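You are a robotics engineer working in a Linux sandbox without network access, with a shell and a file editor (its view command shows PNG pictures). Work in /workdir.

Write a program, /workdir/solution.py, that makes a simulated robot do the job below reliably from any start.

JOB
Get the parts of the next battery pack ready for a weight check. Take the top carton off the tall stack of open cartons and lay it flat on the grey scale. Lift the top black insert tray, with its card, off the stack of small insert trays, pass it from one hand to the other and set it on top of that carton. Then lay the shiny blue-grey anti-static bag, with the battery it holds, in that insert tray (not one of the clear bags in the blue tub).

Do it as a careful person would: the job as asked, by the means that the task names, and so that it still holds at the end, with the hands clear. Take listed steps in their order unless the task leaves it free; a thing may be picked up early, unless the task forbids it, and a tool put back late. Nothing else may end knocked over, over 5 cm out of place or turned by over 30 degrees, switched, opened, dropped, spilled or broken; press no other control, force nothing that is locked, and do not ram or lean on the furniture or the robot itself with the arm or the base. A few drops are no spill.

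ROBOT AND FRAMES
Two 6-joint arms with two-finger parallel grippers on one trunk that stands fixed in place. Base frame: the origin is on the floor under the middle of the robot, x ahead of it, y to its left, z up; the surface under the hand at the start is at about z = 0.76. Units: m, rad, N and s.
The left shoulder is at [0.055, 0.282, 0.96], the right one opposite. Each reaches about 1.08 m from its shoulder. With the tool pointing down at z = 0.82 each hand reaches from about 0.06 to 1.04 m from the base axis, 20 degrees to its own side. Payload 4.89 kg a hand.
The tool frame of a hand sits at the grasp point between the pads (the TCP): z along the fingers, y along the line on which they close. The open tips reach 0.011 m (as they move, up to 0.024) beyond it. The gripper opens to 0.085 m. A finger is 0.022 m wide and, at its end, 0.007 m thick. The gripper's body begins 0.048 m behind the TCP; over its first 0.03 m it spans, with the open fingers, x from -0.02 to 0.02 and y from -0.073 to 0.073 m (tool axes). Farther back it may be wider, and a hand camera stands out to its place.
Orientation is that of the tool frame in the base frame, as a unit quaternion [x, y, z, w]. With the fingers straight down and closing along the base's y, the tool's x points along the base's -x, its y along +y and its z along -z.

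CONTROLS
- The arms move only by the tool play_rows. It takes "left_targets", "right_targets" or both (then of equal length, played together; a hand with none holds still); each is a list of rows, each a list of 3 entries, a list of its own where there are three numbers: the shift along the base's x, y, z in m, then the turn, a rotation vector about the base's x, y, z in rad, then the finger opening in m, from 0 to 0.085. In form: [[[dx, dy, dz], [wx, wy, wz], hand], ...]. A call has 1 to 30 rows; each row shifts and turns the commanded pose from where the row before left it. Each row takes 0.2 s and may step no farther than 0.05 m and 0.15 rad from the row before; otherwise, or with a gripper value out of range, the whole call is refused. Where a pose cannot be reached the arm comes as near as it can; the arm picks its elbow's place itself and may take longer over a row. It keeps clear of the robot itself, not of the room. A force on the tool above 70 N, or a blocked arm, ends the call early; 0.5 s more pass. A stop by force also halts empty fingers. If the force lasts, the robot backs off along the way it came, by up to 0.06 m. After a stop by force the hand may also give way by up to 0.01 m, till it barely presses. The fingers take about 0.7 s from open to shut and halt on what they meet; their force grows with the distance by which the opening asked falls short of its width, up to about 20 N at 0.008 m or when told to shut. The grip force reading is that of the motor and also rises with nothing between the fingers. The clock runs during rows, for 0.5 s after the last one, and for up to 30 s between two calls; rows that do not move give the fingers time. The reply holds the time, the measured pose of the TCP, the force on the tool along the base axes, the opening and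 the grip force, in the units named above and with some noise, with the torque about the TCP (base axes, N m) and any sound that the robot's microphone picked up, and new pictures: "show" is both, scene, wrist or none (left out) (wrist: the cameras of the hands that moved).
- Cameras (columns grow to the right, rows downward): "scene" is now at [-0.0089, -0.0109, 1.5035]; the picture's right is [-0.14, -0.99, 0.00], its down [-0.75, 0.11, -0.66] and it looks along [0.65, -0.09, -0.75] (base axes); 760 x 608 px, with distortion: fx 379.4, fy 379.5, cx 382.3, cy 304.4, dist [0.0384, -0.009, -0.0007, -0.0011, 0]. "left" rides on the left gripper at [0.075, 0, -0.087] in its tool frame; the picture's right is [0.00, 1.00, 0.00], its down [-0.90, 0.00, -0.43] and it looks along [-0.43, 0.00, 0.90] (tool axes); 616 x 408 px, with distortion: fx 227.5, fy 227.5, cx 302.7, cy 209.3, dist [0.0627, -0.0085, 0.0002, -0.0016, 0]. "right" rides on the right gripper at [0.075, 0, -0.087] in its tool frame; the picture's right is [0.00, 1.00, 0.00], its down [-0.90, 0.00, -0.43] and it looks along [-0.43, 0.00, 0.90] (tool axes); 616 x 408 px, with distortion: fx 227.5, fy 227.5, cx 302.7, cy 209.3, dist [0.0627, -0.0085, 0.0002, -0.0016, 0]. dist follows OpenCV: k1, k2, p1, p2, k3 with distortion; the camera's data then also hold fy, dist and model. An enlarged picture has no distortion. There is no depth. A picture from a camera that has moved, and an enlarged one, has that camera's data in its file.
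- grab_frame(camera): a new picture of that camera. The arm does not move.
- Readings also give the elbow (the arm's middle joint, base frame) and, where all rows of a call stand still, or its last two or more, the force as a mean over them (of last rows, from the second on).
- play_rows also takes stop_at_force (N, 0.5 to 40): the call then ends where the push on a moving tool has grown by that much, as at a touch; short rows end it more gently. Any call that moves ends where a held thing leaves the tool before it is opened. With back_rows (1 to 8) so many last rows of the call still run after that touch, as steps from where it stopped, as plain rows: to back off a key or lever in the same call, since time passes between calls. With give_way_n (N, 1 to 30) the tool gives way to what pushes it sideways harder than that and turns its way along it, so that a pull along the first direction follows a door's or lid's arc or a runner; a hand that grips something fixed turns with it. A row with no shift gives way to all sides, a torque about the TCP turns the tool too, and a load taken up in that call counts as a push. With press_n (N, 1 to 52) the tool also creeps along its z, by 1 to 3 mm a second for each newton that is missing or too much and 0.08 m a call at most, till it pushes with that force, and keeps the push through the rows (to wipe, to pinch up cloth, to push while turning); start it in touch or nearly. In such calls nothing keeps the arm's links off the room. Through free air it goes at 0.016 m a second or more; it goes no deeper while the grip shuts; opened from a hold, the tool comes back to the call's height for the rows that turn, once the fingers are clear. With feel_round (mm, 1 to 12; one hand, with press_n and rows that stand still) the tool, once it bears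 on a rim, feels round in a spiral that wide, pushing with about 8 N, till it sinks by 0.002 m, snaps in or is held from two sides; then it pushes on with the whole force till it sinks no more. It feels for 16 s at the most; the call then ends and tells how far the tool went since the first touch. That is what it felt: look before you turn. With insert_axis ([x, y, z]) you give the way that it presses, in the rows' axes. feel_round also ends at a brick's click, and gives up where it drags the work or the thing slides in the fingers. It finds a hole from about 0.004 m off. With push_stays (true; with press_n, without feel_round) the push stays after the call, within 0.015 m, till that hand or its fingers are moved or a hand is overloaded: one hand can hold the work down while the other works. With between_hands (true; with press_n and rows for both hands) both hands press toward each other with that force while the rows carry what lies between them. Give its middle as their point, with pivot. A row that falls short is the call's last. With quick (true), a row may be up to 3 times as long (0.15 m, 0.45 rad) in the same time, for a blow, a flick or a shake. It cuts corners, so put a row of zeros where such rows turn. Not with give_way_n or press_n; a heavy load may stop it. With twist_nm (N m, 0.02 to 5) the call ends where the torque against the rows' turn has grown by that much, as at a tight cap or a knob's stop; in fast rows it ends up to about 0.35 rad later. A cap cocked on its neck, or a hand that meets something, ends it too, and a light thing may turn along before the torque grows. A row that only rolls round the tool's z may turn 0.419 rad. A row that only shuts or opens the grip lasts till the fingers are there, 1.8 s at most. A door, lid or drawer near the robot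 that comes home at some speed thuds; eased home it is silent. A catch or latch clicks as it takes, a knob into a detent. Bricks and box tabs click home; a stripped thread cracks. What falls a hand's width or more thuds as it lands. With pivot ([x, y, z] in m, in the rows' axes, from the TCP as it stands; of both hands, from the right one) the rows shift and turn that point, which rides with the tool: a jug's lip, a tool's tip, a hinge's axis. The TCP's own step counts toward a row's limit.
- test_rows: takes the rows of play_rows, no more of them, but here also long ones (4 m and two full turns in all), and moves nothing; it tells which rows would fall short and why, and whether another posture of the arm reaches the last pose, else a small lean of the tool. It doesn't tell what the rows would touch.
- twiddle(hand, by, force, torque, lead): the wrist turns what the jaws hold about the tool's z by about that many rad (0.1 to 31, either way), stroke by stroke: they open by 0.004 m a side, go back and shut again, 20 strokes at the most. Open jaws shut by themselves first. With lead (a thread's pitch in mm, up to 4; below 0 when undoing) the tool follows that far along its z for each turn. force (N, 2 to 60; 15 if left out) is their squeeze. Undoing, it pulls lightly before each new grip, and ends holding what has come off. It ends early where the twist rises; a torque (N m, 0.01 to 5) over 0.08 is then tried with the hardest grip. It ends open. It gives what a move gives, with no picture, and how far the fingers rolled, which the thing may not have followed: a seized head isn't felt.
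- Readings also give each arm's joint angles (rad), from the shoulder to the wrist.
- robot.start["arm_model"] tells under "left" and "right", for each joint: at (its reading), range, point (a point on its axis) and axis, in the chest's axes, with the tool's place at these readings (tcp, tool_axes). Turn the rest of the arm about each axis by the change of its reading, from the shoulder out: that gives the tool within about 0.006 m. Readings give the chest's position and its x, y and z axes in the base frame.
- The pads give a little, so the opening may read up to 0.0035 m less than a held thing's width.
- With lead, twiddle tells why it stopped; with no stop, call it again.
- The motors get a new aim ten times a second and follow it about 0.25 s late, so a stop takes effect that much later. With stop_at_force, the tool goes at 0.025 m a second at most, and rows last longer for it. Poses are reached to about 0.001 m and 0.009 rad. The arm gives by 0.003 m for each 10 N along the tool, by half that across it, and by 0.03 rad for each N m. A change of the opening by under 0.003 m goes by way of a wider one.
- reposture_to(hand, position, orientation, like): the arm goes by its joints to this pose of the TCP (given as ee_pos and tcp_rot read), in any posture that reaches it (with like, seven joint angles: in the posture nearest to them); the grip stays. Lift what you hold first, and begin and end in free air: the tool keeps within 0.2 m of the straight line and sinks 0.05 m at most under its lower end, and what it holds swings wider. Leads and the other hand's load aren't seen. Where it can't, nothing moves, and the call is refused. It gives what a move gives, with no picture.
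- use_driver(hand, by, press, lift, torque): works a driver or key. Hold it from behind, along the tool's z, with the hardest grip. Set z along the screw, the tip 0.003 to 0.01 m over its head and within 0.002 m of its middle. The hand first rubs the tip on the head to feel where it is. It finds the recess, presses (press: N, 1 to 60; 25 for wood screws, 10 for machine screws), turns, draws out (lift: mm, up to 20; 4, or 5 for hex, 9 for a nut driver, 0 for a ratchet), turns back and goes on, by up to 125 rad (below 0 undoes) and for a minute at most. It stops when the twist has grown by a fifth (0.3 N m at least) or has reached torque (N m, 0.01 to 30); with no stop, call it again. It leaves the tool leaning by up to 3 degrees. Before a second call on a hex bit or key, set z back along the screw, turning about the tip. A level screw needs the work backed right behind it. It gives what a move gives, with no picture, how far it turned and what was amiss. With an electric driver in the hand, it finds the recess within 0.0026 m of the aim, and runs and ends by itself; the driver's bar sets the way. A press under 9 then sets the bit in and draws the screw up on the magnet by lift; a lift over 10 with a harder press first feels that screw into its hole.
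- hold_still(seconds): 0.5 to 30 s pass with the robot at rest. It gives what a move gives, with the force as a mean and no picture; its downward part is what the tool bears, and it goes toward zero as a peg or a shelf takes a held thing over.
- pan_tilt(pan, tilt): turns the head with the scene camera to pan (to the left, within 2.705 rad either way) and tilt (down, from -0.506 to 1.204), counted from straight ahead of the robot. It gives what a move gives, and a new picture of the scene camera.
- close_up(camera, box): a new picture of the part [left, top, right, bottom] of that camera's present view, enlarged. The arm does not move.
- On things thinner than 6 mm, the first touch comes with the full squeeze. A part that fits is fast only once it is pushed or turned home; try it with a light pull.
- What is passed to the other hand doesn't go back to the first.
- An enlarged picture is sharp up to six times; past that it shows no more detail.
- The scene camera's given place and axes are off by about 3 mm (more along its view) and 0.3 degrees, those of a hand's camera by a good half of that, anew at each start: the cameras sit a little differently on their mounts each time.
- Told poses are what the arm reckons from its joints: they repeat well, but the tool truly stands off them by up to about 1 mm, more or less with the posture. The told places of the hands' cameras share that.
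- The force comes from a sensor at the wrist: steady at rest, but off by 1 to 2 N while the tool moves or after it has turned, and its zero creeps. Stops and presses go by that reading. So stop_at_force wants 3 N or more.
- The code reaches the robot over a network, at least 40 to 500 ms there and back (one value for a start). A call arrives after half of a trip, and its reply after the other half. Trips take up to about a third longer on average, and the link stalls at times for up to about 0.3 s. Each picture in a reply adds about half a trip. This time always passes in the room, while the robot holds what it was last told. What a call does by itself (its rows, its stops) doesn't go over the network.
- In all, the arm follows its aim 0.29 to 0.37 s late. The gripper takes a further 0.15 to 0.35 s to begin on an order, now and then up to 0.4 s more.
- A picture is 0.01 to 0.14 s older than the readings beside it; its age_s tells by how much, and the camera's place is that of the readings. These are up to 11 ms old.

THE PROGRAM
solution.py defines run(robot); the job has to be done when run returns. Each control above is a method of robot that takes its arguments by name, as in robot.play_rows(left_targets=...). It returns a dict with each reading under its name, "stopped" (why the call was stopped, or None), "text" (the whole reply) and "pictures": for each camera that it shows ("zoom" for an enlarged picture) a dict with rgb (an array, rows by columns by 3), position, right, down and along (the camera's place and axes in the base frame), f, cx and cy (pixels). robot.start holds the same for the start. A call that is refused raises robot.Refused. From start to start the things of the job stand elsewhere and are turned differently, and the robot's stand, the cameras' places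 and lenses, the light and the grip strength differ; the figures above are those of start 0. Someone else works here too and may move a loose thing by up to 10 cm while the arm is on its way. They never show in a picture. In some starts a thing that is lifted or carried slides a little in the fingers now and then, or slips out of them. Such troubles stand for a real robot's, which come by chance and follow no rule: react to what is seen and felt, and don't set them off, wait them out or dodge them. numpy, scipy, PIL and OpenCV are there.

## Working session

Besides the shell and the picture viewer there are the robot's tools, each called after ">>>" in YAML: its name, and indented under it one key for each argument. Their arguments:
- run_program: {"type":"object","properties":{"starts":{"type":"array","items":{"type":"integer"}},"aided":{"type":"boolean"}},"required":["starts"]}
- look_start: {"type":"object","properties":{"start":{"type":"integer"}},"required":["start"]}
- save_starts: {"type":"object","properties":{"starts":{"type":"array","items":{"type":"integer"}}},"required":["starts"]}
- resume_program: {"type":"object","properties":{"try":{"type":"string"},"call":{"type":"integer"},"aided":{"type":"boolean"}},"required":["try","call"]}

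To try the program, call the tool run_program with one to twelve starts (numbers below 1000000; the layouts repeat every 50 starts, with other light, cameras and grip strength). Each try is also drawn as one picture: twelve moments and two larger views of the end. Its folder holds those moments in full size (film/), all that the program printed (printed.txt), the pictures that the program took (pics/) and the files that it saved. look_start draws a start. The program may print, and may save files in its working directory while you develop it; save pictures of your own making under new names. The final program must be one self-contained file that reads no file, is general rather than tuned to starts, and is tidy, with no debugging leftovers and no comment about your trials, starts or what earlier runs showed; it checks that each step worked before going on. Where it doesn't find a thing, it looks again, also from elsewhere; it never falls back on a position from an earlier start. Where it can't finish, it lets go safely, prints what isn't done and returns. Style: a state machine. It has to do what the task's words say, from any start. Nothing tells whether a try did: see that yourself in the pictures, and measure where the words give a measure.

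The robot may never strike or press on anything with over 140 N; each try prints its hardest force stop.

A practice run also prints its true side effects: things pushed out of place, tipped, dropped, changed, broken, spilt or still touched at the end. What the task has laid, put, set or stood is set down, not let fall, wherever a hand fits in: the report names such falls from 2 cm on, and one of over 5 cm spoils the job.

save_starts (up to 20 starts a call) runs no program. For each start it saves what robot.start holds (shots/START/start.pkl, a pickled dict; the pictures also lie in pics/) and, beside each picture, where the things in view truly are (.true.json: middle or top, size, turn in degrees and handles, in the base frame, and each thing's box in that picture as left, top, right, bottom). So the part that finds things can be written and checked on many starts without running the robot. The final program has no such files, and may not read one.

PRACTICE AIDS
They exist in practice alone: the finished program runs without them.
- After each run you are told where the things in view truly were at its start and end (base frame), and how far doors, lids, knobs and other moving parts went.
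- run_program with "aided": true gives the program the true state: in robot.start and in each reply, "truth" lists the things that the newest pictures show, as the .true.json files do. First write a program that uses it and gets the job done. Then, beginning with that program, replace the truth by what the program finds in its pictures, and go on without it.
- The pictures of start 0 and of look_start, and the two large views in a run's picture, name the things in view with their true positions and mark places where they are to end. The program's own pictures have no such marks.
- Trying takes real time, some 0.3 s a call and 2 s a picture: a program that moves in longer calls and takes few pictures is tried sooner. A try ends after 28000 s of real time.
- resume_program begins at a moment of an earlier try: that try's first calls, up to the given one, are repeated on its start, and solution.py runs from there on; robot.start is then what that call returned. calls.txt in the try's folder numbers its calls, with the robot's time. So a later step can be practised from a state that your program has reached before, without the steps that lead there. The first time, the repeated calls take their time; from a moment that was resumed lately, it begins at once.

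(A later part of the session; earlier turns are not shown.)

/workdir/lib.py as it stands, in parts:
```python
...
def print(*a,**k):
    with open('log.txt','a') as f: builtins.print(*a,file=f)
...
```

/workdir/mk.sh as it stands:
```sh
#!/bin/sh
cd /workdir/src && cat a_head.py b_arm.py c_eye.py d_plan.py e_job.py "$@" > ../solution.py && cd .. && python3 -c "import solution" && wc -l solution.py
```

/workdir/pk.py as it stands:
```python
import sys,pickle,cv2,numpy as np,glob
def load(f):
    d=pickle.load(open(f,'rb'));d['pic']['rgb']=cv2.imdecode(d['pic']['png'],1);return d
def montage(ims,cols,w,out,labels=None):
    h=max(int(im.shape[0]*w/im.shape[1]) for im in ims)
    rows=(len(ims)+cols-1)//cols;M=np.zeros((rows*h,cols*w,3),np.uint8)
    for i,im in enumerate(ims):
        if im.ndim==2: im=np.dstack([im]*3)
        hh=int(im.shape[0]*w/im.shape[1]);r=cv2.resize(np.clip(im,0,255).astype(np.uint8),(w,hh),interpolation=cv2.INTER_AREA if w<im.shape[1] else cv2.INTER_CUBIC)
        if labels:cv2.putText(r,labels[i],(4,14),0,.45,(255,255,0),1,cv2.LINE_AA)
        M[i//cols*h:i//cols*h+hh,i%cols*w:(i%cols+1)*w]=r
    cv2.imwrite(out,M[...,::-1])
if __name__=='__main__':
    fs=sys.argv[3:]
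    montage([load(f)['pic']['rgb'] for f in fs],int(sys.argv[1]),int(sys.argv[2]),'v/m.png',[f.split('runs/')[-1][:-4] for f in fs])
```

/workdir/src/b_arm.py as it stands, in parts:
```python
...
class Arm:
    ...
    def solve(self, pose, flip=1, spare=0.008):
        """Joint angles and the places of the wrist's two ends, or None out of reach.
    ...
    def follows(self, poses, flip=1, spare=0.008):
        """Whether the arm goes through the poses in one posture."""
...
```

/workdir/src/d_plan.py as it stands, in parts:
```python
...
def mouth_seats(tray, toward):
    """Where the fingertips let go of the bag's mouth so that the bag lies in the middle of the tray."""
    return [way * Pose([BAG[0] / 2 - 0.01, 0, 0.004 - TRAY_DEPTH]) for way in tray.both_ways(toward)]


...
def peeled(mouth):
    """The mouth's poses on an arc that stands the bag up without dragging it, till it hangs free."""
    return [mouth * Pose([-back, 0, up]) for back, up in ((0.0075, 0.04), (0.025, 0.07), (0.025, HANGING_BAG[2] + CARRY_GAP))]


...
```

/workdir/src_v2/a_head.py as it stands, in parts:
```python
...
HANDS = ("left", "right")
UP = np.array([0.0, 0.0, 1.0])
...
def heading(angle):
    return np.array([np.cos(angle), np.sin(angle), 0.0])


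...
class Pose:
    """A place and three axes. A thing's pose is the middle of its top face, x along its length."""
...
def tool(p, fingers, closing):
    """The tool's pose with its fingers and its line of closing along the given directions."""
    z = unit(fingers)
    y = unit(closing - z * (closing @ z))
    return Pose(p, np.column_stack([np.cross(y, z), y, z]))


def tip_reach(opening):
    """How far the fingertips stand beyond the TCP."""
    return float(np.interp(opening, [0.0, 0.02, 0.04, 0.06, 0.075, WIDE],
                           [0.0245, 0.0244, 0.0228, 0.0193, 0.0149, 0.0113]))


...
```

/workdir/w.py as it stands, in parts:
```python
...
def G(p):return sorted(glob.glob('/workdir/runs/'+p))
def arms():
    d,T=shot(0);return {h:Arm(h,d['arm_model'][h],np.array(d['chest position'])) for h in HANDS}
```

```bash
cd /workdir && cat src/d_plan.py; cat src/spy.py src/x8.py src/p.py src/res.py src/mis.py; cat sm.sh ed.py w.py xt.py xv.py u11.py mm.py rs.py
```

```text
# ------------------------------------------------------------------ planning

CARTON_BITE = 0.022      # how far the fingers reach over the carton's corner
CARTON_SLOPE = 0.26      # the carton's slope as it first meets the scale
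SKEWS = (0.5, 0.7, 0.85, 0.95, 1.05)   # angles between the carton's length and the hand that holds it
BEFORE_THE_CORNER = (-0.05, 0.02, 0.0)  # whence the hand slides on to the carton, in the carton's frame
OFF_THE_STACK = (-0.07, -0.17, 0.02)   # the carton's first move, in its own frame
RIM_SPOT = 0.060         # from the middle of a long rim to where a hand pinches it
RIM_OPENING = 0.021      # of the fingers that go down on both sides of the rim
MOUTH_SPOT = 0.0062      # from the bag's cut edge to where a hand pinches it
MOUTH_OPENINGS = (0.038, 0.044, 0.05)   # of the fingers that gather the film there, wider after each miss
HANGING_BAG = (0.09, 0.09, 0.088)      # the room that the bag takes under the fingertips
CARRY_GAP = 0.022        # the room kept under a carried thing


def carton_grip(skew):
    """The level hand that holds the near left corner by the carton's thickness, in the carton's frame."""
    fingers = heading(-skew)
    corner = np.array([-CARTON[0], CARTON[1], -CARTON[2]]) / 2
    inward = 0.011 * (1 - skew / (np.pi / 4)) * np.cross(fingers, UP)
    return tool(corner + inward + (CARTON_BITE - tip_reach(CARTON[2])) * fingers, fingers, -UP)


def carton_view(carton):
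    """The left hand's pose for a look at the corner that it is to take."""
    return (carton * carton_grip(0)).turned(0.5 * carton.R[:, 1]).shifted(carton.R @ [-0.06, 0, 0.10])


def carton_distance(points):
    """The distance of points in the carton's frame from the carton with its open flap."""
    return box_distance(points - [FLAP[0] / 2, 0, 0], CARTON[0] + FLAP[0], CARTON[1])


def carton_seat(scale, yaw, grip, aim):
    """The carton's pose on the scale, nearest to the aim, that leaves the button free and the lower finger room."""
    along, across = np.meshgrid(np.arange(-0.046, 0.03, 0.002), np.arange(-0.046, 0.047, 0.002))
    level = Pose.flat(*scale.p + CARTON[2] * UP, yaw)
    shifts = np.column_stack([along.ravel(), across.ravel(), np.zeros(along.size)])
    button = level.local(scale.at(TARE_BUTTON)) - shifts
    fits = carton_distance(button) > 0.019
    for side in (-0.011, 0.0, 0.011):
        finger = scale.local(level.at(shifts + grip.at([side, 0, tip_reach(CARTON[2])])))
        fits &= box_distance(finger, SCALE[0], SCALE[1], 0.016) > 0
    if not fits.any():
        return None
    places = level.at(shifts[fits])
    return Pose(places[np.linalg.norm(places - aim, axis=1).argmin()], level.R)


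@dataclass
class CartonPlan:
    """A grip, and the hand's poses as the carton is laid down."""
    grip: Pose
    hover: Pose
    landing: Pose   # the sloping carton's far side meets the scale
    sunk: Pose      # the open hand has let the held corner down
    back: Pose      # the lower finger is out from under it


def carton_plan(scale, seat, grip):
    level = seat * grip
    ahead, hinge = level.R[:, 2], np.cross(UP, level.R[:, 2])
    under = seat.at(footprint((1.1 * CARTON[0], CARTON[1]), 0.005) + [0.05 * CARTON[0], 0, -CARTON[2]])
    borne = under[box_distance(scale.local(under), SCALE[0], SCALE[1], 0.016) < 0]
    edge = borne[(borne @ ahead).argmax()]
    dip = ((under - edge) @ ahead).max() * np.sin(CARTON_SLOPE)
    landing = level.turned(CARTON_SLOPE * hinge, edge).shifted((0.002 + max(0.0, dip - SCALE[2])) * UP)
    opened = landing * Pose([0, 0, (tip_reach(CARTON[2]) - tip_reach(WIDE)) / 2])
    lip = opened.at([0, WIDE / 2, tip_reach(WIDE) - 0.015])
    sunk = opened.turned(0.23 * hinge, lip).shifted((scale.p[2] - 0.003 - lip[2]) * UP)
    return CartonPlan(grip, landing.shifted(0.06 * UP), landing, sunk, sunk.shifted(-0.035 * ahead))


def carton_plans(arm, scale, clutter, stack, grips):
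    """The plans that leave the wrist room, first those that lay the carton most centrally and clear of the clutter."""
    plans = []
    for grip, yaw, shift in product(grips, np.radians(np.arange(-100, 61, 4)), ([0, 0, 0], [0.03, -0.015, 0])):
        seat = carton_seat(scale, yaw, grip, scale.p + shift)
        plan = seat and carton_plan(scale, seat, grip)
        solved = plan and arm.solve(plan.landing, -1, 0.02)
        if solved:
            wrist = solved[1]
            room = min(wrist[:, 0].min() - 0.06, np.linalg.norm((wrist - arm.base)[:, :2], axis=1).min() - 0.17)
            if room > 0 and box_distance(stack.local(wrist), CARTON[0], CARTON[1]).min() > 0.09:
                cost = seat.apart(scale) + 0.004 * abs(wrap(yaw - stack.yaw)) + 0.1 * max(0.0, 0.25 - wrist[:, 0].min())
                spots = seat.local(clutter)
                cost += 0.003 * np.count_nonzero((carton_distance(spots) < 0.02) & (spots[:, 0] > 0))
                plans.append((-cost, plan))
    return [plan for _, plan in best_first(plans)]


def sloped_like(hand, other):
    """The hand that holds the carton, with its fingers sloping as much as the other pose's."""
    sine = other.R[2, 2]
    return tool(hand.p, np.sqrt(1 - sine ** 2) * unit(hand.R[:, 2] * [1, 1, 0]) + sine * UP, -UP)


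def floor_under(points, things, margin=0.0):
    """The height of the highest of the things, given as (pose, size), under or near the points."""
    return max([BENCH] + [pose.p[2] for pose, size in things
                          if box_distance(pose.local(points), *size[:2]).min() < margin])


def relief(points, things):
    """The height of what a fingertip meets at each of the points; a tray is hollow."""
    heights = np.full(np.shape(points)[:-1], BENCH)
    for pose, size in things:
        inside = -box_distance(pose.local(points), *size[:2])
        top = pose.p[2] - TRAY_DEPTH * (size is TRAY) * (inside > 0.01)
        heights = np.where(inside > 0, np.maximum(heights, top), heights)
    return heights


def has_room(hand, opening, things):
    """Whether the fingers of a hand that points down keep off the things."""
    tips = tip_reach(0.0)
    layers = ((0.024, 0.016, tips), (0.034, 0.045, tips - 0.02), (0.05, 0.09, tips - 0.04))
    hull = hand.at(np.vstack([footprint((x, opening + y), 0.005) + z * UP for x, y, z in layers]))
    return bool((hull[:, 2] > relief(hull, things) - 0.003).all())


def low_way(poses, size, things):
    """A carried thing's way through the level poses in short steps, each just clear of what lies beneath."""
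    way = poses[:1]
    for start, goal in zip(poses, poses[1:]):
        way += between(start, goal, 1 + int(max(start.apart(goal) / 0.018, abs(wrap(goal.yaw - start.yaw)) / 0.09)))
    heights = np.array([floor_under(pose.at(footprint(size)), things, 0.03) for pose in way]) + size[2] + CARRY_GAP
    heights[0] = max(heights[0], way[0].p[2])
    steps = np.arange(len(way))
    return [pose.at_height((heights - 0.012 * np.abs(steps - i)).max()) for i, pose in enumerate(way)]


def rim_grip(side, lean=0.0):
    """The hand that pinches a long rim near the tray's +x end, in the tray's frame.

    Its camera is outward, and it leans outward along the rim where that is needed for the reach.
    """
    tips = np.array([RIM_SPOT, side * TRAY_RIM, 0.0015 + 0.011 * lean - TRAY_DEPTH])
    return tool(tips + tip_reach(0.0) * UP, -UP, heading(-np.pi / 2)).turned([0, lean, 0], tips)


def rim_pinches(arm, trays, goals, things):
    """The pinches (hand, grip) with room for the fingers from which the tray gets to one of the goals.

    Those with the least lean come first, among them those on the nearer rim, in the order of the tray's given poses.
    """
    pinches = []
    for upright, lean, rim, tray in product((False, True), (0.0, 0.15, 0.3), (-1, 1), trays):
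        side = rim * np.copysign(1, tray.R[:, 1] @ arm.outward(tray.p))
        grip = rim_grip(side, lean)
        tips = tray.at(grip.at([0, 0, tip_reach(0.0)]))
        hand = (tray * grip).turned(upright * tray.step_to(tray.levelled())[1], tips)
        outer_finger = tray.at(footprint((0.022, 0.008)) + [RIM_SPOT, side * (TRAY_RIM + 0.014), 0])
        overshot = [(goal * grip).shifted(0.015 * arm.outward(goal.p) + CARRY_GAP * UP) for goal in goals]
        if floor_under(outer_finger, things, 0.003) < max(tips[2], BENCH + 0.001) and any(
                arm.follows([hand, hand.shifted(0.04 * UP), pose]) for pose in overshot):
            pinches.append((hand, grip))
    return pinches


def meeting_way(arms, stack, carton, things):
    """The tray's poses in front of its stack and where the hands meet: over free bench, or else over the carton."""
    def between_hands(x, y, floor):
        out = sum(arm.outward(np.array([x, y, floor])) for arm in arms)
        return Pose.flat(x, y, floor + CARRY_GAP + TRAY[2], np.arctan2(out[1], out[0]) - np.pi / 2)

    x, y = stack.p[0] - 0.28, stack.p[1]
    for back, left in sorted(product((0.0, 0.05, 0.1, 0.15), (-0.05, 0.0, 0.05, 0.1)), key=np.linalg.norm):
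        place = between_hands(x - back, y + left, BENCH)
        if floor_under(place.at(footprint(TRAY)), things, 0.035) == BENCH:
            return place, place
    return between_hands(max(x, carton.p[0]), y, BENCH), between_hands(*carton.p)


def tray_seats(carton, toward):
    return carton.shifted(TRAY[2] * UP).both_ways(toward)


def mouth_seats(tray, toward):
    """Where the fingertips let go of the bag's mouth so that the bag lies in the middle of the tray."""
    return [way * Pose([BAG[0] / 2 - 0.01, 0, 0.004 - TRAY_DEPTH]) for way in tray.both_ways(toward)]


def mouth_grip(arm, mouth, tray):
    """The hand that pinches the bag's mouth and can bring it to the tray, in the mouth's frame; or None."""
    for side in (-1, 1):
        grip = tool(tip_reach(0.0) * UP, -UP, heading(side * np.pi / 2))
        for seat in mouth_seats(tray, mouth.R[:, 0]):
            if arm.follows([pose * grip for pose in (mouth, peeled(mouth)[-1], peeled(seat)[-1], seat)]):
                return grip
    return None


def bag_slide(mouth, grip, things):
    """The hand that presses on the bag, and the shortest slide that makes room at its mouth; or None."""
    for length, angle, back in product((0.025, 0.05, 0.075, 0.1), (0.0, 0.6, -0.6, 1.2, -1.2), (0.09, 0.06)):
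        spot, shift = mouth * Pose([-back, 0, 0]), -length * heading(mouth.yaw + angle)
        floor = relief(spot.p, things)
        press, goal = spot.at_height(floor) * grip, mouth.shifted(0.7 * shift).at_height(floor)
        way = [press] + between(press, press.shifted(shift), 4)
        if (relief(goal.p, things) == floor and has_room(goal * grip, MOUTH_OPENINGS[-1], things)
                and all(has_room(pose, 0.0, things) for pose in way)):
            return press, shift
    return None


def peeled(mouth):
    """The mouth's poses on an arc that stands the bag up without dragging it, till it hangs free."""
    return [mouth * Pose([-back, 0, up]) for back, up in ((0.0075, 0.04), (0.025, 0.07), (0.025, HANGING_BAG[2] + CARRY_GAP))]


def view_from_above(arm, thing, height, toward):
    """A pose that puts the hand's camera over an end of a thing, if it can the one toward a direction; or None.

    Far out the hand leans back, which keeps its wrist from under the shelf.
    """
    out = arm.outward(thing.p)
    for lean in np.arange(np.interp(thing.p[0], [0.72, 0.85], [0.0, 0.2]), 0.61, 0.1):
        for way in thing.levelled().both_ways(toward):
            R = turn(lean * np.cross(out, UP)) @ tool(way.p, -UP, -way.R[:, 1]).R
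            pose = Pose(way.at([0.075, 0, height]) - height * max(0.0, lean - 0.2) * out - R @ HAND_CAMERA, R)
            if arm.solve(pose, spare=0.015) is not None:
                return pose
    return None




# ---- development harness (never part of the final program)
import pickle, builtins, traceback
def log(*a):
    with open('log.txt','a') as f: builtins.print(*a,file=f)
def fmt(p):return 'None' if p is None else '(%.4f %.4f %.4f y%.1f t%.1f)'%(*p.p,np.degrees(p.yaw),np.degrees(p.tilt))
class Spy:
    def __init__(s,r):
        s.r=r;s.start=r.start;s.Refused=r.Refused;s.n=0;s.T={};s.note(r.start);s.tag='';s.k=0;s.job=None
    def note(s,rep):
        new={}
        for t in rep.get('truth') or []:
            k={'battery carton':'carton','check scale':'scale','insert tray':'tray','front filled anti-static bag':'bag'}.get(t['name'])
            if k and k not in new:new[k]=t
        for k,t in new.items():
            d=lambda t:(t['centre'],t.get('yaw'),t.get('tilt'))
            if k not in s.T or d(s.T[k])!=d(t):log('      TRUE',k,*d(t))
            s.T[k]=t
    def __getattr__(s,name):
        def call(**kw):
            s.n+=1;rep=getattr(s.r,name)(**kw)
            if name in('play_rows','reposture_to'):
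                h=kw.get('hand') or ('left' if 'left_targets' in kw else 'right')
                log(s.n,rep['clock'],h[0]+'*'*(name!='play_rows'),rep[h+'_ee_pos'],'F',rep[h+'_wrist_force'],'w',rep[h+'_grip_width'],'STOP '+rep['stopped'][:90] if rep['stopped'] else '')
            if name=='test_rows' and 'every row' not in rep['text']:log('   test',rep['text'][:100])
            s.note(rep)
            for c,p in (rep.get('pictures') or {}).items():
                q=dict(p);q['png']=cv2.imencode('.png',q.pop('rgb'))[1]
                s.k+=1;j=s.job;log('   pic',s.k,c)
                pickle.dump(dict(pic=q,truth=rep.get('truth'),rep={k:v for k,v in j.body.reading.items() if k not in('pictures','truth','text')},cam=kw.get('camera',c),mounts=j.eyes.mounts,
                    known={k:(v.p,v.R) for k,v in dict(vars(j),held=j.load and j.held()).items() if isinstance(v,Pose)}),open('%02d_%s_%s.pkl'%(s.k,s.tag,c),'wb'))
            return rep
        return call
def run(robot):
    r=Spy(robot);depth=[0]
    names={id(v):k[:-6] for k,v in globals().items() if isinstance(v,Looks)}
    _fit,_find,_trays=Looks.fit,Looks.find,find_trays
    def fit(self,*a,**k):
        s,p=_fit(self,*a,**k);p.score=s
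        if not depth[0]:log('      fit',names[id(self)],'%.2f'%s,fmt(p) if self is not FINGER_LOOKS else (a[1].local(p.p)*1000).round(1))
        return s,p
    def nested(f,label):
        def g(*a,**k):
            depth[0]+=1
            try:res=f(*a,**k)
            finally:depth[0]-=1
            if not depth[0]:log('      find',label or names[id(a[0])],*['%.2f %s'%(p.score,fmt(p)) for p in res[:3]])
            return res
        return g
    Looks.fit=fit;Looks.find=nested(_find,None);globals()['find_trays']=nested(_trays,'TRAYS')
    _mouth=Job.see_mouth
    def see_mouth(self,*a,**k):
        m=_mouth(self,*a,**k);log('      mouth',fmt(m));return m
    Job.see_mouth=see_mouth
    def state(n):
        f=getattr(Job,n)
        def g(self):
            r.tag=n;log('==',n,'call',r.n)
            try:return f(self)
            except Exception as e:log('SETBACK',type(e).__name__,str(e)[:150]);raise
        g.__name__=n;setattr(Job,n,g)
    for n in 'find_scale find_carton take_carton lay_carton check_carton find_tray take_tray pass_tray set_tray check_tray find_bag take_bag lay_bag check_bag recover finish'.split():state(n)
< truncated lines 290-303 >
...obot.start['left_ee_pos'],*robot.start['right_ee_pos']]);spot,w,w2,lift,after=min(TAB,key=lambda e:np.linalg.norm(e[0]-key))[1]
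    b=Body(robot);e=Eyes(b);H='right';out=open('log.txt','w');n=[0];print(spot,w,w2,lift,after)
    def log(*a):print(*a,file=out,flush=True,end=' ')
    def bag(rep):
        t=[t for t in rep['truth'] if 'static' in t['name']][0];c=np.array(t['corners']);c=c[np.argsort(c[:,0])]
        x=c[:2].mean(0)-c[2:].mean(0)
        return Pose.flat(*c[:2].mean(0)[:2],BENCH,np.arctan2(x[1],x[0])),t
    def pic(tag,dv=0):
        b.rest();rep=robot.close_up(camera=H,box=[213,134+dv,393,314+dv]);n[0]+=1
        cv2.imwrite('%02d_%s.png'%(n[0],tag),rep['pictures']['zoom']['rgb'][...,::-1]);return rep
    for h in HANDS:b.park(h)
    g,t=bag(robot.pan_tilt(pan=-.1,tilt=.85));grip=tool(tip_reach(0.)*UP,-UP,heading(-np.pi/2))
    rnd=np.random.default_rng(int(key[0]*1e4));m=g*Pose([-spot+rnd.normal()*.0012,rnd.normal()*.0015,0]);G=m*grip
    b.travel(H,G.shifted(.015*UP),opening=w,clear=.9);b.rest();b.feel(H,G.shifted(-.008*UP))
    if w2:
        b.grip(H,w2);log('F',b.reading[H+'_wrist_force'][2]);b.move(H,b.pose[H].shifted(lift*UP))
    log('w',b.grip(H,0.),'F',b.reading[H+'_wrist_force'][2])
    b.move(H,G.shifted(.012*UP),step=.006);b.move(H,*(p*grip for p in peeled(m)),step=.012)
    s=m.shifted([-.08,.16,.004])
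    b.move(H,peeled(s)[-1]*grip,step=.018);pic('up');log('w',b.width(H))
    b.move(H,*(p*grip for p in peeled(s)[::-1]+[s]),step=.012);b.grip(H,.04);b.move(H,(s*grip).shifted(.05*UP),step=.012)
    V=(s*Pose([-.06,0,.13])*grip);b.move(H,V,opening=WIDE);q,t=bag(pic('end',-30))
    c=s.local(np.array(t['corners']));log('mid',(s.local(t['centre'])[:2]*1000).round(),'y',(c[:,1].min()*1000).round(),(c[:,1].max()*1000).round(),'top',t['top_z'])
    if after is not None:
        P=Pose.flat(*t['centre'][:2],BENCH,s.yaw)*Pose([-.03,0,0])*grip
        b.move(H,P.shifted(.03*UP),opening=0.);b.grip(H,0.);b.feel(H,P.shifted(-.004*UP));P=b.pose[H].shifted(-.0025*UP)
        b.move(H,P,P.shifted(s.R@after),step=.006);log('press',b.reading[H+'_wrist_force']);b.let_go(H);b.move(H,V,opening=WIDE);pic('after',-30)
    for h in HANDS:b.park(h)
    robot.pan_tilt(pan=2.5,tilt=-.4)

TAB=[([0.6372, 0.2629, 1.1179, 0.5218, -0.2051, 1.161], (0.007, 0.05, 0.026, 0.003, None)), ([0.5703, 0.2528, 1.1369, 0.4998, -0.253, 1.1653], (0.007, 0.05, 0.026, 0.003, (0, 0, 0))), ([0.4475, 0.1571, 1.2054, 0.5212, -0.2057, 1.1684], (0.007, 0.05, 0.026, 0.003, (-0.02, 0.015, 0))), ([0.4467, 0.159, 1.2121, 0.565, -0.2664, 1.1628], (0.007, 0.05, 0.026, 0.003, None)), ([0.5084, 0.2362, 1.2107, 0.5348, -0.1666, 1.1776], (0.007, 0.05, 0.026, 0.003, (0, 0, 0))), ([0.4526, 0.142, 1.1983, 0.5307, -0.181, 1.1965], (0.007, 0.05, 0.026, 0.003, (-0.02, 0.015, 0))), ([0.502, 0.2495, 1.2089, 0.4428, -0.1698, 1.211], (0.007, 0.05, 0.026, 0.003, None)), ([0.5238, 0.1992, 1.1712, 0.4582, -0.1234, 1.1787], (0.007, 0.05, 0.026, 0.003, (0, 0, 0))), ([0.4768, 0.2946, 1.1686, 0.4509, -0.1473, 1.2117], (0.007, 0.05, 0.026, 0.003, (-0.02, 0.015, 0))), ([0.4505, 0.1478, 1.197, 0.5504, -0.2411, 1.1879], (0.007, 0.05, 0.026, 0.003, None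)), ([0.4627, 0.1053, 1.2074, 0.5626, -0.2859, 1.1308], (0.007, 0.05, 0.026, 0.003, (0, 0, 0))), ([0.5003, 0.2528, 1.2076, 0.6319, -0.2688, 1.1121], (0.007, 0.05, 0.026, 0.003, (-0.02, 0.015, 0)))]

def resume(r,job):
    _,_,K,tr=min([([0.1689, 0.7237, 0.0297, 0.8549], 'right', {'scale': ([0.4837, -0.13233, 0.778], [[0.964792, 0.263015, 0.0], [-0.263015, 0.964792, 0.0], [0.0, 0.0, 1.0]]), 'carton': ([0.48656, -0.13564, 0.7984], [[0.997415, -0.071857, 0.0], [0.071857, 0.997415, 0.0], [0.0, 0.0, 1.0]]), 'tray': ([0.48595, -0.13593, 0.80948], [[-0.997873, 0.065189, 0.0], [-0.065189, -0.997873, 0.0], [0.0, 0.0, 1.0]]), 'mouth': ([0.66409, 0.02721, 0.76], [[-0.995606, 0.093646, 0.0], [-0.093646, -0.995606, 0.0], [0.0, 0.0, 1.0]]), 'carton_stack': ([0.75974, 0.3025, 0.96528], [[0.999975, 0.007106, 0.0], [-0.007106, 0.999975, 0.0], [0.0, 0.0, 1.0]]), 'tray_stack': ([0.87705, -0.10472, 0.8135], [[-0.068789, 0.997631, 0.0], [-0.997631, -0.068789, 0.0], [0.0, 0.0, 1.0]])}, [[0.877, -0.1047, 0.8, -93.9], [0.7543, -0.113, 0.7725, -97.7]]), ([0.1776, 0.7837, -0.0133, 0.8612], 'right', {'scale': ([0.57174, -0.23753, 0.778], [[0.654919, -0.755699, 0.0], [0.755699, 0.654919, 0.0], [0.0, 0.0, 1.0]]), 'carton': ([0.54931, -0.24464, 0.7984], [[0.6557, 0.755022, 0.0], [-0.755022, 0.6557, 0.0], [0.0, 0.0, 1.0]]), 'tray': ([0.54931, -0.24571, 0.81306], [[0.655192, 0.755462, 0.0], [-0.755462, 0.655192, 0.0], [0.0, 0.0, 1.0]]), 'mouth': ([0.71493, -0.02453, 0.76], [[-0.995993, 0.089432, 0.0], [-0.089432, -0.995993, 0.0], [0.0, 0.0, 1.0]]), 'carton_stack': ([0.80971, 0.25295, 0.96557], [[0.999988, 0.004824, 0.0], [-0.004824, 0.999988, 0.0], [0.0, 0.0, 1.0]]), 'tray_stack': ([0.92715, -0.15508, 0.81469], [[-0.071795, 0.997419, 0.0], [-0.997419, -0.071795, 0.0], [0.0, 0.0, 1.0]])}, [[0.9272, -0.1551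, 0.8012, -94.1], [0.8042, -0.1633, 0.7737, -97.8]]), ([0.1705, 0.7373, 0.0312, 0.855], 'right', {'scale': ([0.5775, -0.25044, 0.778], [[-0.974252, 0.225464, 0.0], [-0.225464, -0.974252, 0.0], [0.0, 0.0, 1.0]]), 'carton': ([0.57519, -0.27782, 0.7984], [[0.997636, -0.068719, 0.0], [0.068719, 0.997636, 0.0], [0.0, 0.0, 1.0]]), 'tray': ([0.57471, -0.27837, 0.81214], [[-0.997221, 0.074497, 0.0], [-0.074497, -0.997221, 0.0], [0.0, 0.0, 1.0]]), 'mouth': ([0.66509, 0.02656, 0.76], [[-0.995657, 0.093102, 0.0], [-0.093102, -0.995657, 0.0], [0.0, 0.0, 1.0]]), 'carton_stack': ([0.75957, 0.30196, 0.96567], [[0.999994, 0.003453, 0.0], [-0.003453, 0.999994, 0.0], [0.0, 0.0, 1.0]]), 'tray_stack': ([0.87728, -0.10542, 0.81442], [[-0.073777, 0.997275, 0.0], [-0.997275, -0.073777, 0.0], [0.0, 0.0, 1.0]])}, [[0.8773, -0.1054, 0.8009000000000001, -94.2], [0.7543, -0.1136, 0.7731, -97.7]])],key=lambda e:np.linalg.norm(np.subtract(e[0],[r.start['clock']/1000,*r.start[e[1]+'_ee_pos']])))
    for k,v in K.items():setattr(job,k,Pose(v[0],Rotation.from_matrix(v[1]).as_matrix()))
    job.other_trays=[Pose.flat(*q[:3],np.radians(q[3])) for q in tr]
    job.to_do=['bag'];job.bag_hand='right'
    first=[getattr(job,'take_bag')]
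    def find_scale():return first.pop() if first else Job.find_scale(job)
    job.find_scale=find_scale

def mischief(r,job):
    tab=[([0.5238, 0.1992, 1.1712, 0.4582, -0.1234, 1.1787], []), ([0.4919, 0.2689, 1.2099, 0.5862, -0.2071, 1.1275], [('drop', 'take_tray', 1, 1.0), ('drop', 'take_bag', 2, 0.6)]), ([0.5627, 0.3098, 1.1228, 0.4632, -0.1033, 1.1769], [('drop', 'pass_tray', 1, 0.25), ('drop', 'lay_bag', 2, 0.5)]), ([0.516, 0.2185, 1.1389, 0.5196, -0.2092, 1.1156], [('drop', 'pass_tray', 1, 0.45), ('drop', 'lay_bag', 2, 0.85)]), ([0.5554, 0.2663, 1.1256, 0.5337, -0.1701, 1.1812], [('drop', 'pass_tray', 1, 0.65), ('drop', 'lay_bag', 2, 1.0)]), ([0.5698, 0.2528, 1.1625, 0.5223, -0.2023, 1.1291], [('drop', 'set_tray', 2, 0.5), ('shift', 'take_bag', 'mouth', (0.05, 0.06))]), ([0.517, 0.2168, 1.156, 0.5225, -0.2021, 1.1605], [('drop', 'set_tray', 2, 0.85), ('shift', 'take_carton', 'carton', (0.05, 0.07))]), ([0.4986, 0.2582, 1.1067, 0.6419, -0.309, 1.1253], [('shift', 'lay_carton', 'scale', (0.05, 0.08)), ('shift', 'set_tray', 'scale carton', (-0.05, 0.06)), ('shift', 'lay_bag', 'scale carton tray', (0.06, 0.06))])]
    key=np.array([*r.start['left_ee_pos'],*r.start['right_ee_pos']])
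    todo=[list(t) for t in min(tab,key=lambda e:np.linalg.norm(e[0]-key))[1]];log('MISCHIEF',todo);print(todo)
    _sweep=Body.sweep
    def sweep(self,hand,poses,opening=None):
        for t in todo:
            if t[0]=='drop' and t[1]==r.tag and job.load and job.load.hand==hand and len(poses)>1:
                t[2]-=1
                if t[2]==0:
                    k=max(1,int(len(poses)*t[3]));_sweep(self,hand,poses[:k],opening);log('== DROP',fmt(job.held()))
                    w=self.width(hand)+(t[4] if t[4:] else .016)
                    self.play(hand,[(self.pose[hand],w)]*5);self.play(hand,[(self.pose[hand],0.)]*3)
                    return _sweep(self,hand,poses[k:k+2],opening) or job.check_load() or _sweep(self,hand,poses[k+2:],opening)
        return _sweep(self,hand,poses,opening)
    Body.sweep=sweep
    for t in todo:
        if t[0]=='shift':
            def wrap_(t=t,f=getattr(Job,t[1])):
                def g(self):
                    if t[3]:
                        for n in t[2].split():setattr(self,n,getattr(self,n).shifted([*t[3],0]))
                        log('== SHIFT');t[3]=None
                    return f(self)
                g.__name__=t[1];setattr(Job,t[1],g)
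            wrap_()
#!/bin/sh
# summary of the states of each try of a run
for d in /workdir/runs/$1_*; do echo "$(basename $d): $(grep -E '^==|^SETBACK' $d/log.txt | sed 's/^== //; s/ call.*//; s/^SETBACK Setback \(.*\)/[\1]/' | tr '\n' ' ' | sed 's/find_scale find_carton take_carton lay_carton check_carton/CARTON/; s/find_tray take_tray pass_tray set_tray check_tray/TRAY/; s/find_bag take_bag lay_bag check_bag/BAG/')"; done
def sub(f,a,b):
    f='/workdir/src/'+f+'.py';s=open(f).read();assert s.count(a)==1,(f,a,s.count(a));open(f,'w').write(s.replace(a,b))
def cut(f,a,b,new):
    f='/workdir/src/'+f+'.py';s=open(f).read();assert s.count(a)==1,(f,a,s.count(a));i=s.index(a);j=s.index(b,i+1) if b else len(s);open(f,'w').write(s[:i]+new+s[j:])
from u1 import *
def rec(f):
    """view and known poses of a picture saved by the harness"""
    d=load(f);h=d['cam'];r=d['rep'];K={k:Pose(*v) for k,v in d['known'].items()}
    if h in HANDS and not f.endswith('zoom.pkl'):
        H=Pose(r[h+'_ee_pos'],Rotation.from_quat(r[h+'_tcp_rot']).as_matrix());w=r[h+'_grip_width'];m=d['mounts'][h]
        if w>WIDE-.001:
            F=H*FINGER_SIDES;s,p=FINGER_LOOKS.fit([View(d['pic'])],F,(.002,.002,.003,0,0,0),.002)
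            if s>m[0]:m=s,(F.p-p.p)@H.R
        v=View(d['pic'],w);v.camera=v.camera.shifted(H.R@m[1]);K['hand']=H
    else:v=View(d['pic'])
    return d,v,K
def G(p):return sorted(glob.glob('/workdir/runs/'+p))
def arms():
    d,T=shot(0);return {h:Arm(h,d['arm_model'][h],np.array(d['chest position'])) for h in HANDS}
import sys
from dev import *
plan=eval(sys.argv[1]);tab=[(list(map(float,[*shot(s)[0]['left_ee_pos'],*shot(s)[0]['right_ee_pos']])),v) for s,v in plan.items()]
open('src/p.py','w').write('\nTAB=%r\n'%tab);print(list(plan))
import sys,glob,cv2
from pk import montage
ds=[d for p in sys.argv[2:] for d in sorted(glob.glob(f'runs/{p}*'),key=lambda d:int(d.split('start')[1]))]
fs=[f for d in ds for f in sorted(glob.glob(d+'/[0-9][0-9]_*.png'))]
montage([cv2.imread(f)[...,::-1] for f in fs],int(sys.argv[1]),160,'v/m.png',[f.split('start')[1][:-4] for f in fs])
for d in ds:print(d[5:],open(d+'/printed.txt').read().strip()[:60],'|',open(d+'/log.txt').read())
from w import *
import sys
ims=[];lab=[]
for p in sys.argv[1:]:
  for t in G(p):
    a=sorted(glob.glob(t+'/*lay_bag*.pkl'));b=sorted(glob.glob(t+'/*check_bag*.pkl'))
    if not a or not b:continue
    im=load(a[0])['pic']['rgb'][150:310,235:375]
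    d,v,K=rec(b[0]);tr=K['tray'].both_ways(K['hand'].R[:,0])[0]
    pl=np.rot90(plan(d['pic'],tr.shifted(-.007*UP),.1,.058,.001));pl=cv2.resize(np.ascontiguousarray(pl),(93,160),interpolation=cv2.INTER_AREA)
    ims.append(np.hstack([im,pl]));lab.append(t[14:].replace('start',''))
montage(ims,5,270,'v/m.png',lab)
"""python3 mm.py "{start: [(kind, state, nth, arg), ...]}"  -> src/mis.py"""
import sys
from dev import *
plan=eval(sys.argv[1]);tab=[(list(map(float,[*shot(s%50)[0]['left_ee_pos'],*shot(s%50)[0]['right_ee_pos']])),v) for s,v in plan.items()]
open('src/mis.py','w').write('''
def mischief(r,job):
    tab=%r
    key=np.array([*r.start['left_ee_pos'],*r.start['right_ee_pos']])
    todo=[list(t) for t in min(tab,key=lambda e:np.linalg.norm(e[0]-key))[1]];log('MISCHIEF',todo);print(todo)
    _sweep=Body.sweep
    def sweep(self,hand,poses,opening=None):
        for t in todo:
            if t[0]=='drop' and t[1]==r.tag and job.load and job.load.hand==hand and len(poses)>1:
                t[2]-=1
                if t[2]==0:
                    k=max(1,int(len(poses)*t[3]));_sweep(self,hand,poses[:k],opening);log('== DROP',fmt(job.held()))
                    w=self.width(hand)+(t[4] if t[4:] else .016)
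                    self.play(hand,[(self.pose[hand],w)]*5);self.play(hand,[(self.pose[hand],0.)]*3)
                    return _sweep(self,hand,poses[k:k+2],opening) or job.check_load() or _sweep(self,hand,poses[k+2:],opening)
        return _sweep(self,hand,poses,opening)
    Body.sweep=sweep
    for t in todo:
        if t[0]=='shift':
            def wrap_(t=t,f=getattr(Job,t[1])):
                def g(self):
                    if t[3]:
                        for n in t[2].split():setattr(self,n,getattr(self,n).shifted([*t[3],0]))
                        log('== SHIFT');t[3]=None
                    return f(self)
                g.__name__=t[1];setattr(Job,t[1],g)
            wrap_()
'''%tab)
K=np.array([t[0] for t in tab]);print('closest keys',min(np.linalg.norm(a-b) for i,a in enumerate(K) for b in K[:i]) if len(K)>1 else 0)
"""python3 rs.py state[:nth] try try ... -> src/res.py, and the call numbers to resume from"""
import sys,re
from dev import *
state,nth=(sys.argv[1]+':1').split(':')[:2];tab=[]
for t in sys.argv[2:]:
    L=open(f'runs/{t}/log.txt').read().split('\n')
    i=[k for k,l in enumerate(L) if l.startswith('== '+state)][int(nth)-1]
    last=[l for l in L[:i] if re.match(r'\d+ [\d.]+ [lr]',l)][-1];clock=float(last.split()[1])
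    pic=[int(l.split()[1]) for l in L[i:] if l.startswith('   pic')][0]
    d=load(glob.glob(f'runs/{t}/{pic:02d}_*.pkl')[0])
    K={k:(v[0].round(5).tolist(),v[1].round(6).tolist()) for k,v in d['known'].items() if k!='held'}
    j=[k for k,l in enumerate(L) if l.startswith('== take_tray')][0]
    tr=[list(map(float,m)) for m in re.findall(r'\(([-\d.]+) ([-\d.]+) ([-\d.]+) y([-\d.]+)',[l for l in L[:j] if 'find TRAYS' in l][-1])]
    for q in tr:
        if q[2]>.79:q[2]-=.0135
    calls=[l for l in open(f'runs/{t}/calls.txt') if re.match(r'\s*\d+',l)]
    best=min(calls,key=lambda l:abs(float(re.findall(r'[\d.]+',l)[1])-clock))
    print(t,clock,best.strip()[:90])
    tab.append(([clock/1000]+eval(re.search(r'\[.*?\]',last)[0]),'left' if last.split()[2][0]=='l' else 'right',K,tr))
open('src/res.py','w').write('''
def resume(r,job):
    _,_,K,tr=min(%r,key=lambda e:np.linalg.norm(np.subtract(e[0],[r.start['clock']/1000,*r.start[e[1]+'_ee_pos']])))
    for k,v in K.items():setattr(job,k,Pose(v[0],Rotation.from_matrix(v[1]).as_matrix()))
    job.other_trays=[Pose.flat(*q[:3],np.radians(q[3])) for q in tr]
    job.to_do=%r;job.bag_hand='right'
    first=[getattr(job,%r)]
    def find_scale():return first.pop() if first else Job.find_scale(job)
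    job.find_scale=find_scale
'''%(tab,['bag'] if 'bag' in state else ['tray','bag'],state))
```

```bash
cd /workdir && python3 xv.py 8 037 && tail -20 src/spy.py
```

```text
037_start11 0.007 0.05 0.026 0.003 None | F 4.9 w 0.0027 F 1.4 w 0.0016 mid [-51.   0.] y -36.0 40.0 top 0.78 
037_start13 0.007 0.05 0.026 0.003 None | F 5.3 w 0.0033 F 1.7 w 0.0017 mid [-50.   5.] y -30.0 49.0 top 0.783 
037_start14 0.007 0.05 0.026 0.003 (0, 0, 0) | F 5.4 w 0.0016 F 2.3 w 0.0016 mid [-48.  14.] y -23.0 61.0 top 0.779 press [0.6, -1.0, 4.5] 
037_start16 0.007 0.05 0.026 0.003 (-0.02, 0.015, 0) | F 4.6 w 0.0016 F 1.3 w 0.0016 mid [-51.  -6.] y -45.0 31.0 top 0.781 press [-3.1, 0.6, 3.2] 
037_start20 0.007 0.05 0.026 0.003 (0, 0, 0) | F 6.5 w 0.002 F 1.9 w 0.0015 mid [-47.  21.] y -19.0 68.0 top 0.779 press [-0.4, -0.6, 3.5] 
037_start21 0.007 0.05 0.026 0.003 (0, 0, 0) | F 6.1 w 0.0016 F 1.8 w 0.0016 mid [-49.  -4.] y -43.0 33.0 top 0.781 press [-0.2, -1.0, 3.8] 
037_start22 0.007 0.05 0.026 0.003 (-0.02, 0.015, 0) | F 5.7 w 0.0019 F 2.6 w 0.0015 mid [-49.   0.] y -38.0 36.0 top 0.781 press [-2.3, 1.5, 4.3] 
037_start25 0.007 0.05 0.026 0.003 (-0.02, 0.015, 0) | F 4.6 w 0.0011 F 1.4 w 0.0011 mid [-48.  -3.] y -44.0 31.0 top 0.783 press [-2.0, 1.8, 3.4] 
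037_start26 0.007 0.05 0.026 0.003 (-0.02, 0.015, 0) | F 5.9 w 0.0012 F 0.8 w 0.0012 mid [-47.  -2.] y -46.0 31.0 top 0.779 press [-3.4, 2.2, 5.4] 
037_start27 0.007 0.05 0.026 0.003 (0, 0, 0) | F 4.5 w 0.0015 F 2.0 w 0.0015 mid [-48.  -5.] y -47.0 28.0 top 0.777 press [-0.9, -0.6, 5.3] 
037_start28 0.007 0.05 0.026 0.003 None | F 5.4 w 0.0016 F 2.1 w 0.0016 mid [-42.   8.] y -37.0 41.0 top 0.779 
037_start29 0.007 0.05 0.026 0.003 None | F 6.2 w 0.0023 F 2.2 w 0.0016 mid [-49.  -4.] y -43.0 32.0 top 0.781 
    Job.see_mouth=see_mouth
    def state(n):
        f=getattr(Job,n)
        def g(self):
            r.tag=n;log('==',n,'call',r.n)
            try:return f(self)
            except Exception as e:log('SETBACK',type(e).__name__,str(e)[:150]);raise
        g.__name__=n;setattr(Job,n,g)
    for n in 'find_scale find_carton take_carton lay_carton check_carton find_tray take_tray pass_tray set_tray check_tray find_bag take_bag lay_bag check_bag recover finish'.split():state(n)
    _astray=Body.astray
    def astray(self,h,d,a):
        x=_astray(self,h,d,a)
        if x:log('   ASTRAY',h,*[np.round(v,4) for v in self.pose[h].step_to(self.measured(h))])
        return x
    Body.astray=astray
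    r.job=Job(r)
    if 'resume' in globals():resume(r,r.job)
    if 'mischief' in globals():mischief(r,r.job)
    try:r.job.run()
    except Exception:log(traceback.format_exc());print('CRASH',traceback.format_exc()[-400:])
```

View /workdir/v/m.png

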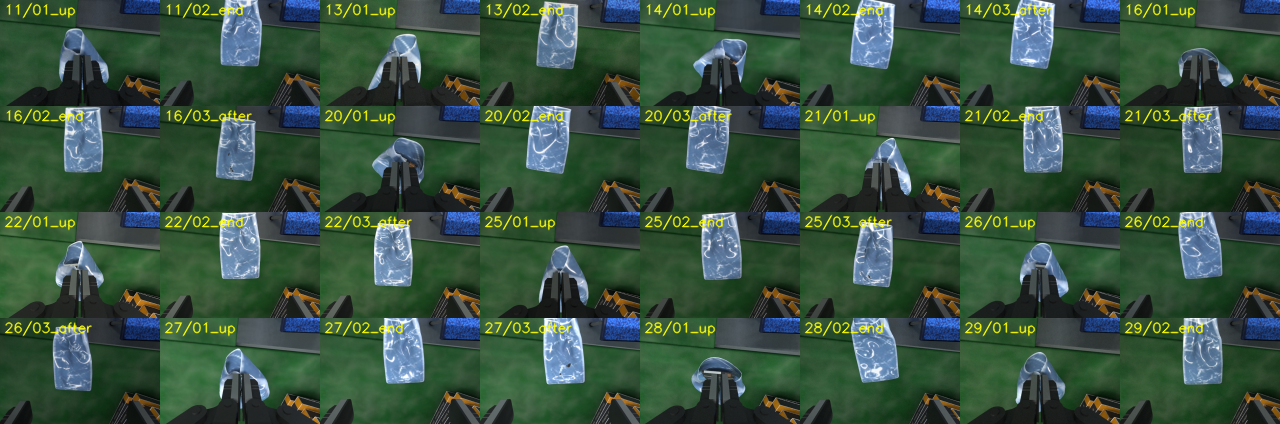

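```bash
cd /workdir && ./mk.sh && cat > u12.py <<'E'
from w import *
A=arms();print(A['right'].limits.round(2).tolist());print(A['left'].limits.round(2).tolist())
for t in G('030*')+G('021*')+G('022*'):
    f=sorted(glob.glob(t+'/*take_bag*.pkl'))
    if not f:continue
    d=load(f[0]);K={k:Pose(*v) for k,v in d['known'].items()};m,tr=K['mouth'],K['tray'];o=[]
    for h in HANDS:
      for side in (-1,1):
        grip=tool(tip_reach(0.)*UP,-UP,heading(side*np.pi/2))
        o.append(h[0]+str(side)+':'+''.join('Y' if A[h].follows([p*grip for p in (m,peeled(m)[-1],peeled(s)[-1],s)]) else '-' for s in mouth_seats(tr,m.R[:,0])))
    print(t[14:],m.p.round(3),round(np.degrees(m.yaw)),tr.p.round(3),round(np.degrees(tr.yaw)),o,A['right'].solve(m*grip)[0].round(2)[-1])
E
python3 u12.py; head -8 src/x8.py
```

```text
1447 solution.py
[[-2.97, 2.97], [-1.66, 1.95], [0.0, 0.0], [0.03, 2.86], [-1.15, 4.76], [-2.97, 2.97], [-3.05, 3.05]]
[[-2.97, 2.97], [-1.66, 1.95], [0.0, 0.0], [0.03, 2.86], [-1.15, 4.76], [-2.97, 2.97], [-3.05, 3.05]]
030_start17 [ 0.665 -0.026  0.76 ] -175 [ 0.373 -0.183  0.811] -24 ['l-1:Y-', 'l1:YY', 'r-1:YY', 'r1:Y-'] -2.84
030_start18 [ 0.664 -0.023  0.76 ] -175 [ 0.359 -0.425  0.812] -52 ['l-1:Y-', 'l1:Y-', 'r-1:YY', 'r1:Y-'] -2.84
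030_start19 [ 0.664 -0.024  0.76 ] -174 [ 0.454 -0.144  0.813] -148 ['l-1:YY', 'l1:Y-', 'r-1:YY', 'r1:-Y'] -2.85
030_start23 [0.665 0.027 0.76 ] -175 [ 0.575 -0.278  0.812] -176 ['l-1:Y-', 'l1:YY', 'r-1:Y-', 'r1:--'] -2.78
030_start24 [0.663 0.024 0.76 ] -175 [ 0.423 -0.144  0.812] -65 ['l-1:YY', 'l1:-Y', 'r-1:YY', 'r1:Y-'] -2.78
030_start25 [ 0.664 -0.075  0.76 ] -175 [ 0.462 -0.22   0.812] -1 ['l-1:Y-', 'l1:YY', 'r-1:YY', 'r1:Y-'] -2.91
030_start27 [0.664 0.027 0.76 ] -175 [ 0.486 -0.136  0.809] -176 ['l-1:Y-', 'l1:YY', 'r-1:YY', 'r1:Y-'] -2.78
030_start62 [0.664 0.026 0.76 ] -175 [ 0.33  -0.311  0.812] -20 ['l-1:Y-', 'l1:YY', 'r-1:YY', 'r1:Y-'] -2.78
030_start63 [0.665 0.026 0.76 ] -175 [ 0.577 -0.255  0.811] -7 ['l-1:Y-', 'l1:YY', 'r-1:YY', 'r1:Y-'] -2.78
030_start64 [ 0.715 -0.025  0.76 ] -175 [ 0.549 -0.246  0.813] -49 ['l-1:Y-', 'l1:-Y', 'r-1:YY', 'r1:Y-'] -2.86
030_start65 [ 0.664 -0.024  0.76 ] -175 [ 0.404 -0.09   0.811] -152 ['l-1:YY', 'l1:Y-', 'r-1:Y-', 'r1:-Y'] -2.84
030_start78 [ 0.664 -0.025  0.76 ] -175 [ 0.514 -0.245  0.814] -180 ['l-1:Y-', 'l1:YY', 'r-1:Y-', 'r1:--'] -2.84
021_start0 [0.663 0.025 0.76 ] -175 [ 0.371 -0.254  0.813] -68 ['l-1:YY', 'l1:-Y', 'r-1:YY', 'r1:Y-'] -2.78
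021_start1 [0.664 0.025 0.76 ] -175 [ 0.389 -0.062  0.812] 3 ['l-1:Y-', 'l1:YY', 'r-1:YY', 'r1:Y-'] -2.77
021_start2 [ 0.662 -0.073  0.76 ] -175 [ 0.436 -0.382  0.813] -81 ['l-1:Y-', 'l1:--', 'r-1:YY', 'r1:Y-'] -2.9
021_start3 [ 0.663 -0.023  0.76 ] -175 [ 0.423 -0.173  0.813] 179 ['l-1:Y-', 'l1:YY', 'r-1:YY', 'r1:Y-'] -2.83
021_start4 [ 0.664 -0.022  0.76 ] -175 [ 0.446 -0.221  0.815] 116 ['l-1:YY', 'l1:-Y', 'r-1:YY', 'r1:Y-'] -2.83
021_start5 [ 0.663 -0.024  0.76 ] -174 [ 0.524 -0.36   0.813] -29 ['l-1:Y-', 'l1:Y-', 'r-1:YY', 'r1:Y-'] -2.84
021_start6 [ 0.662 -0.075  0.76 ] -174 [ 0.463 -0.294  0.814] 120 ['l-1:YY', 'l1:-Y', 'r-1:YY', 'r1:Y-'] -2.91
021_start7 [ 0.663 -0.023  0.76 ] -175 [ 0.466 -0.366  0.813] -169 ['l-1:Y-', 'l1:Y-', 'r-1:YY', 'r1:-Y'] -2.84
021_start8 [0.664 0.023 0.76 ] -173 [0.393 0.042 0.813] 144 ['l-1:Y-', 'l1:-Y', 'r-1:YY', 'r1:Y-'] -2.82
022_start10 [ 0.712 -0.023  0.76 ] -175 [0.376 0.013 0.813] -20 ['l-1:Y-', 'l1:YY', 'r-1:YY', 'r1:Y-'] -2.86
022_start11 [ 0.663 -0.023  0.76 ] -175 [ 0.404 -0.051  0.813] 128 ['l-1:YY', 'l1:-Y', 'r-1:YY', 'r1:Y-'] -2.84
022_start16 [ 0.664 -0.025  0.76 ] -175 [ 0.494 -0.319  0.813] -164 ['l-1:YY', 'l1:Y-', 'r-1:YY', 'r1:-Y'] -2.84
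022_start21 [ 0.665 -0.074  0.76 ] -175 [ 0.387 -0.406  0.813] 155 ['l-1:Y-', 'l1:Y-', 'r-1:Y-', 'r1:--'] -2.91
022_start22 [0.715 0.025 0.76 ] -175 [ 0.406 -0.031  0.813] 11 ['l-1:YY', 'l1:Y-', 'r-1:Y-', 'r1:YY'] -2.81
022_start26 [ 0.712 -0.026  0.76 ] -175 [ 0.424 -0.385  0.812] -12 ['l-1:Y-', 'l1:Y-', 'r-1:Y-', 'r1:--'] -2.87
022_start29 [ 0.664 -0.023  0.76 ] -175 [ 0.544 -0.331  0.813] -157 ['l-1:--', 'l1:--', 'r-1:YY', 'r1:-Y'] -2.83
022_start56 [ 0.664 -0.074  0.76 ] -174 [ 0.482 -0.298  0.814] 124 ['l-1:Y-', 'l1:-Y', 'r-1:YY', 'r1:Y-'] -2.91
022_start58 [0.664 0.024 0.76 ] -174 [0.414 0.032 0.813] 152 ['l-1:Y-', 'l1:-Y', 'r-1:YY', 'r1:Y-'] -2.79

def run(robot):
    key=np.array([*robot.start['left_ee_pos'],*robot.start['right_ee_pos']]);spot,w,w2,lift,after=min(TAB,key=lambda e:np.linalg.norm(e[0]-key))[1]
    b=Body(robot);e=Eyes(b);H='right';out=open('log.txt','w');n=[0];print(spot,w,w2,lift,after)
    def log(*a):print(*a,file=out,flush=True,end=' ')
    def bag(rep):
        t=[t for t in rep['truth'] if 'static' in t['name']][0];c=np.array(t['corners']);c=c[np.argsort(c[:,0])]
        x=c[:2].mean(0)-c[2:].mean(0)
```

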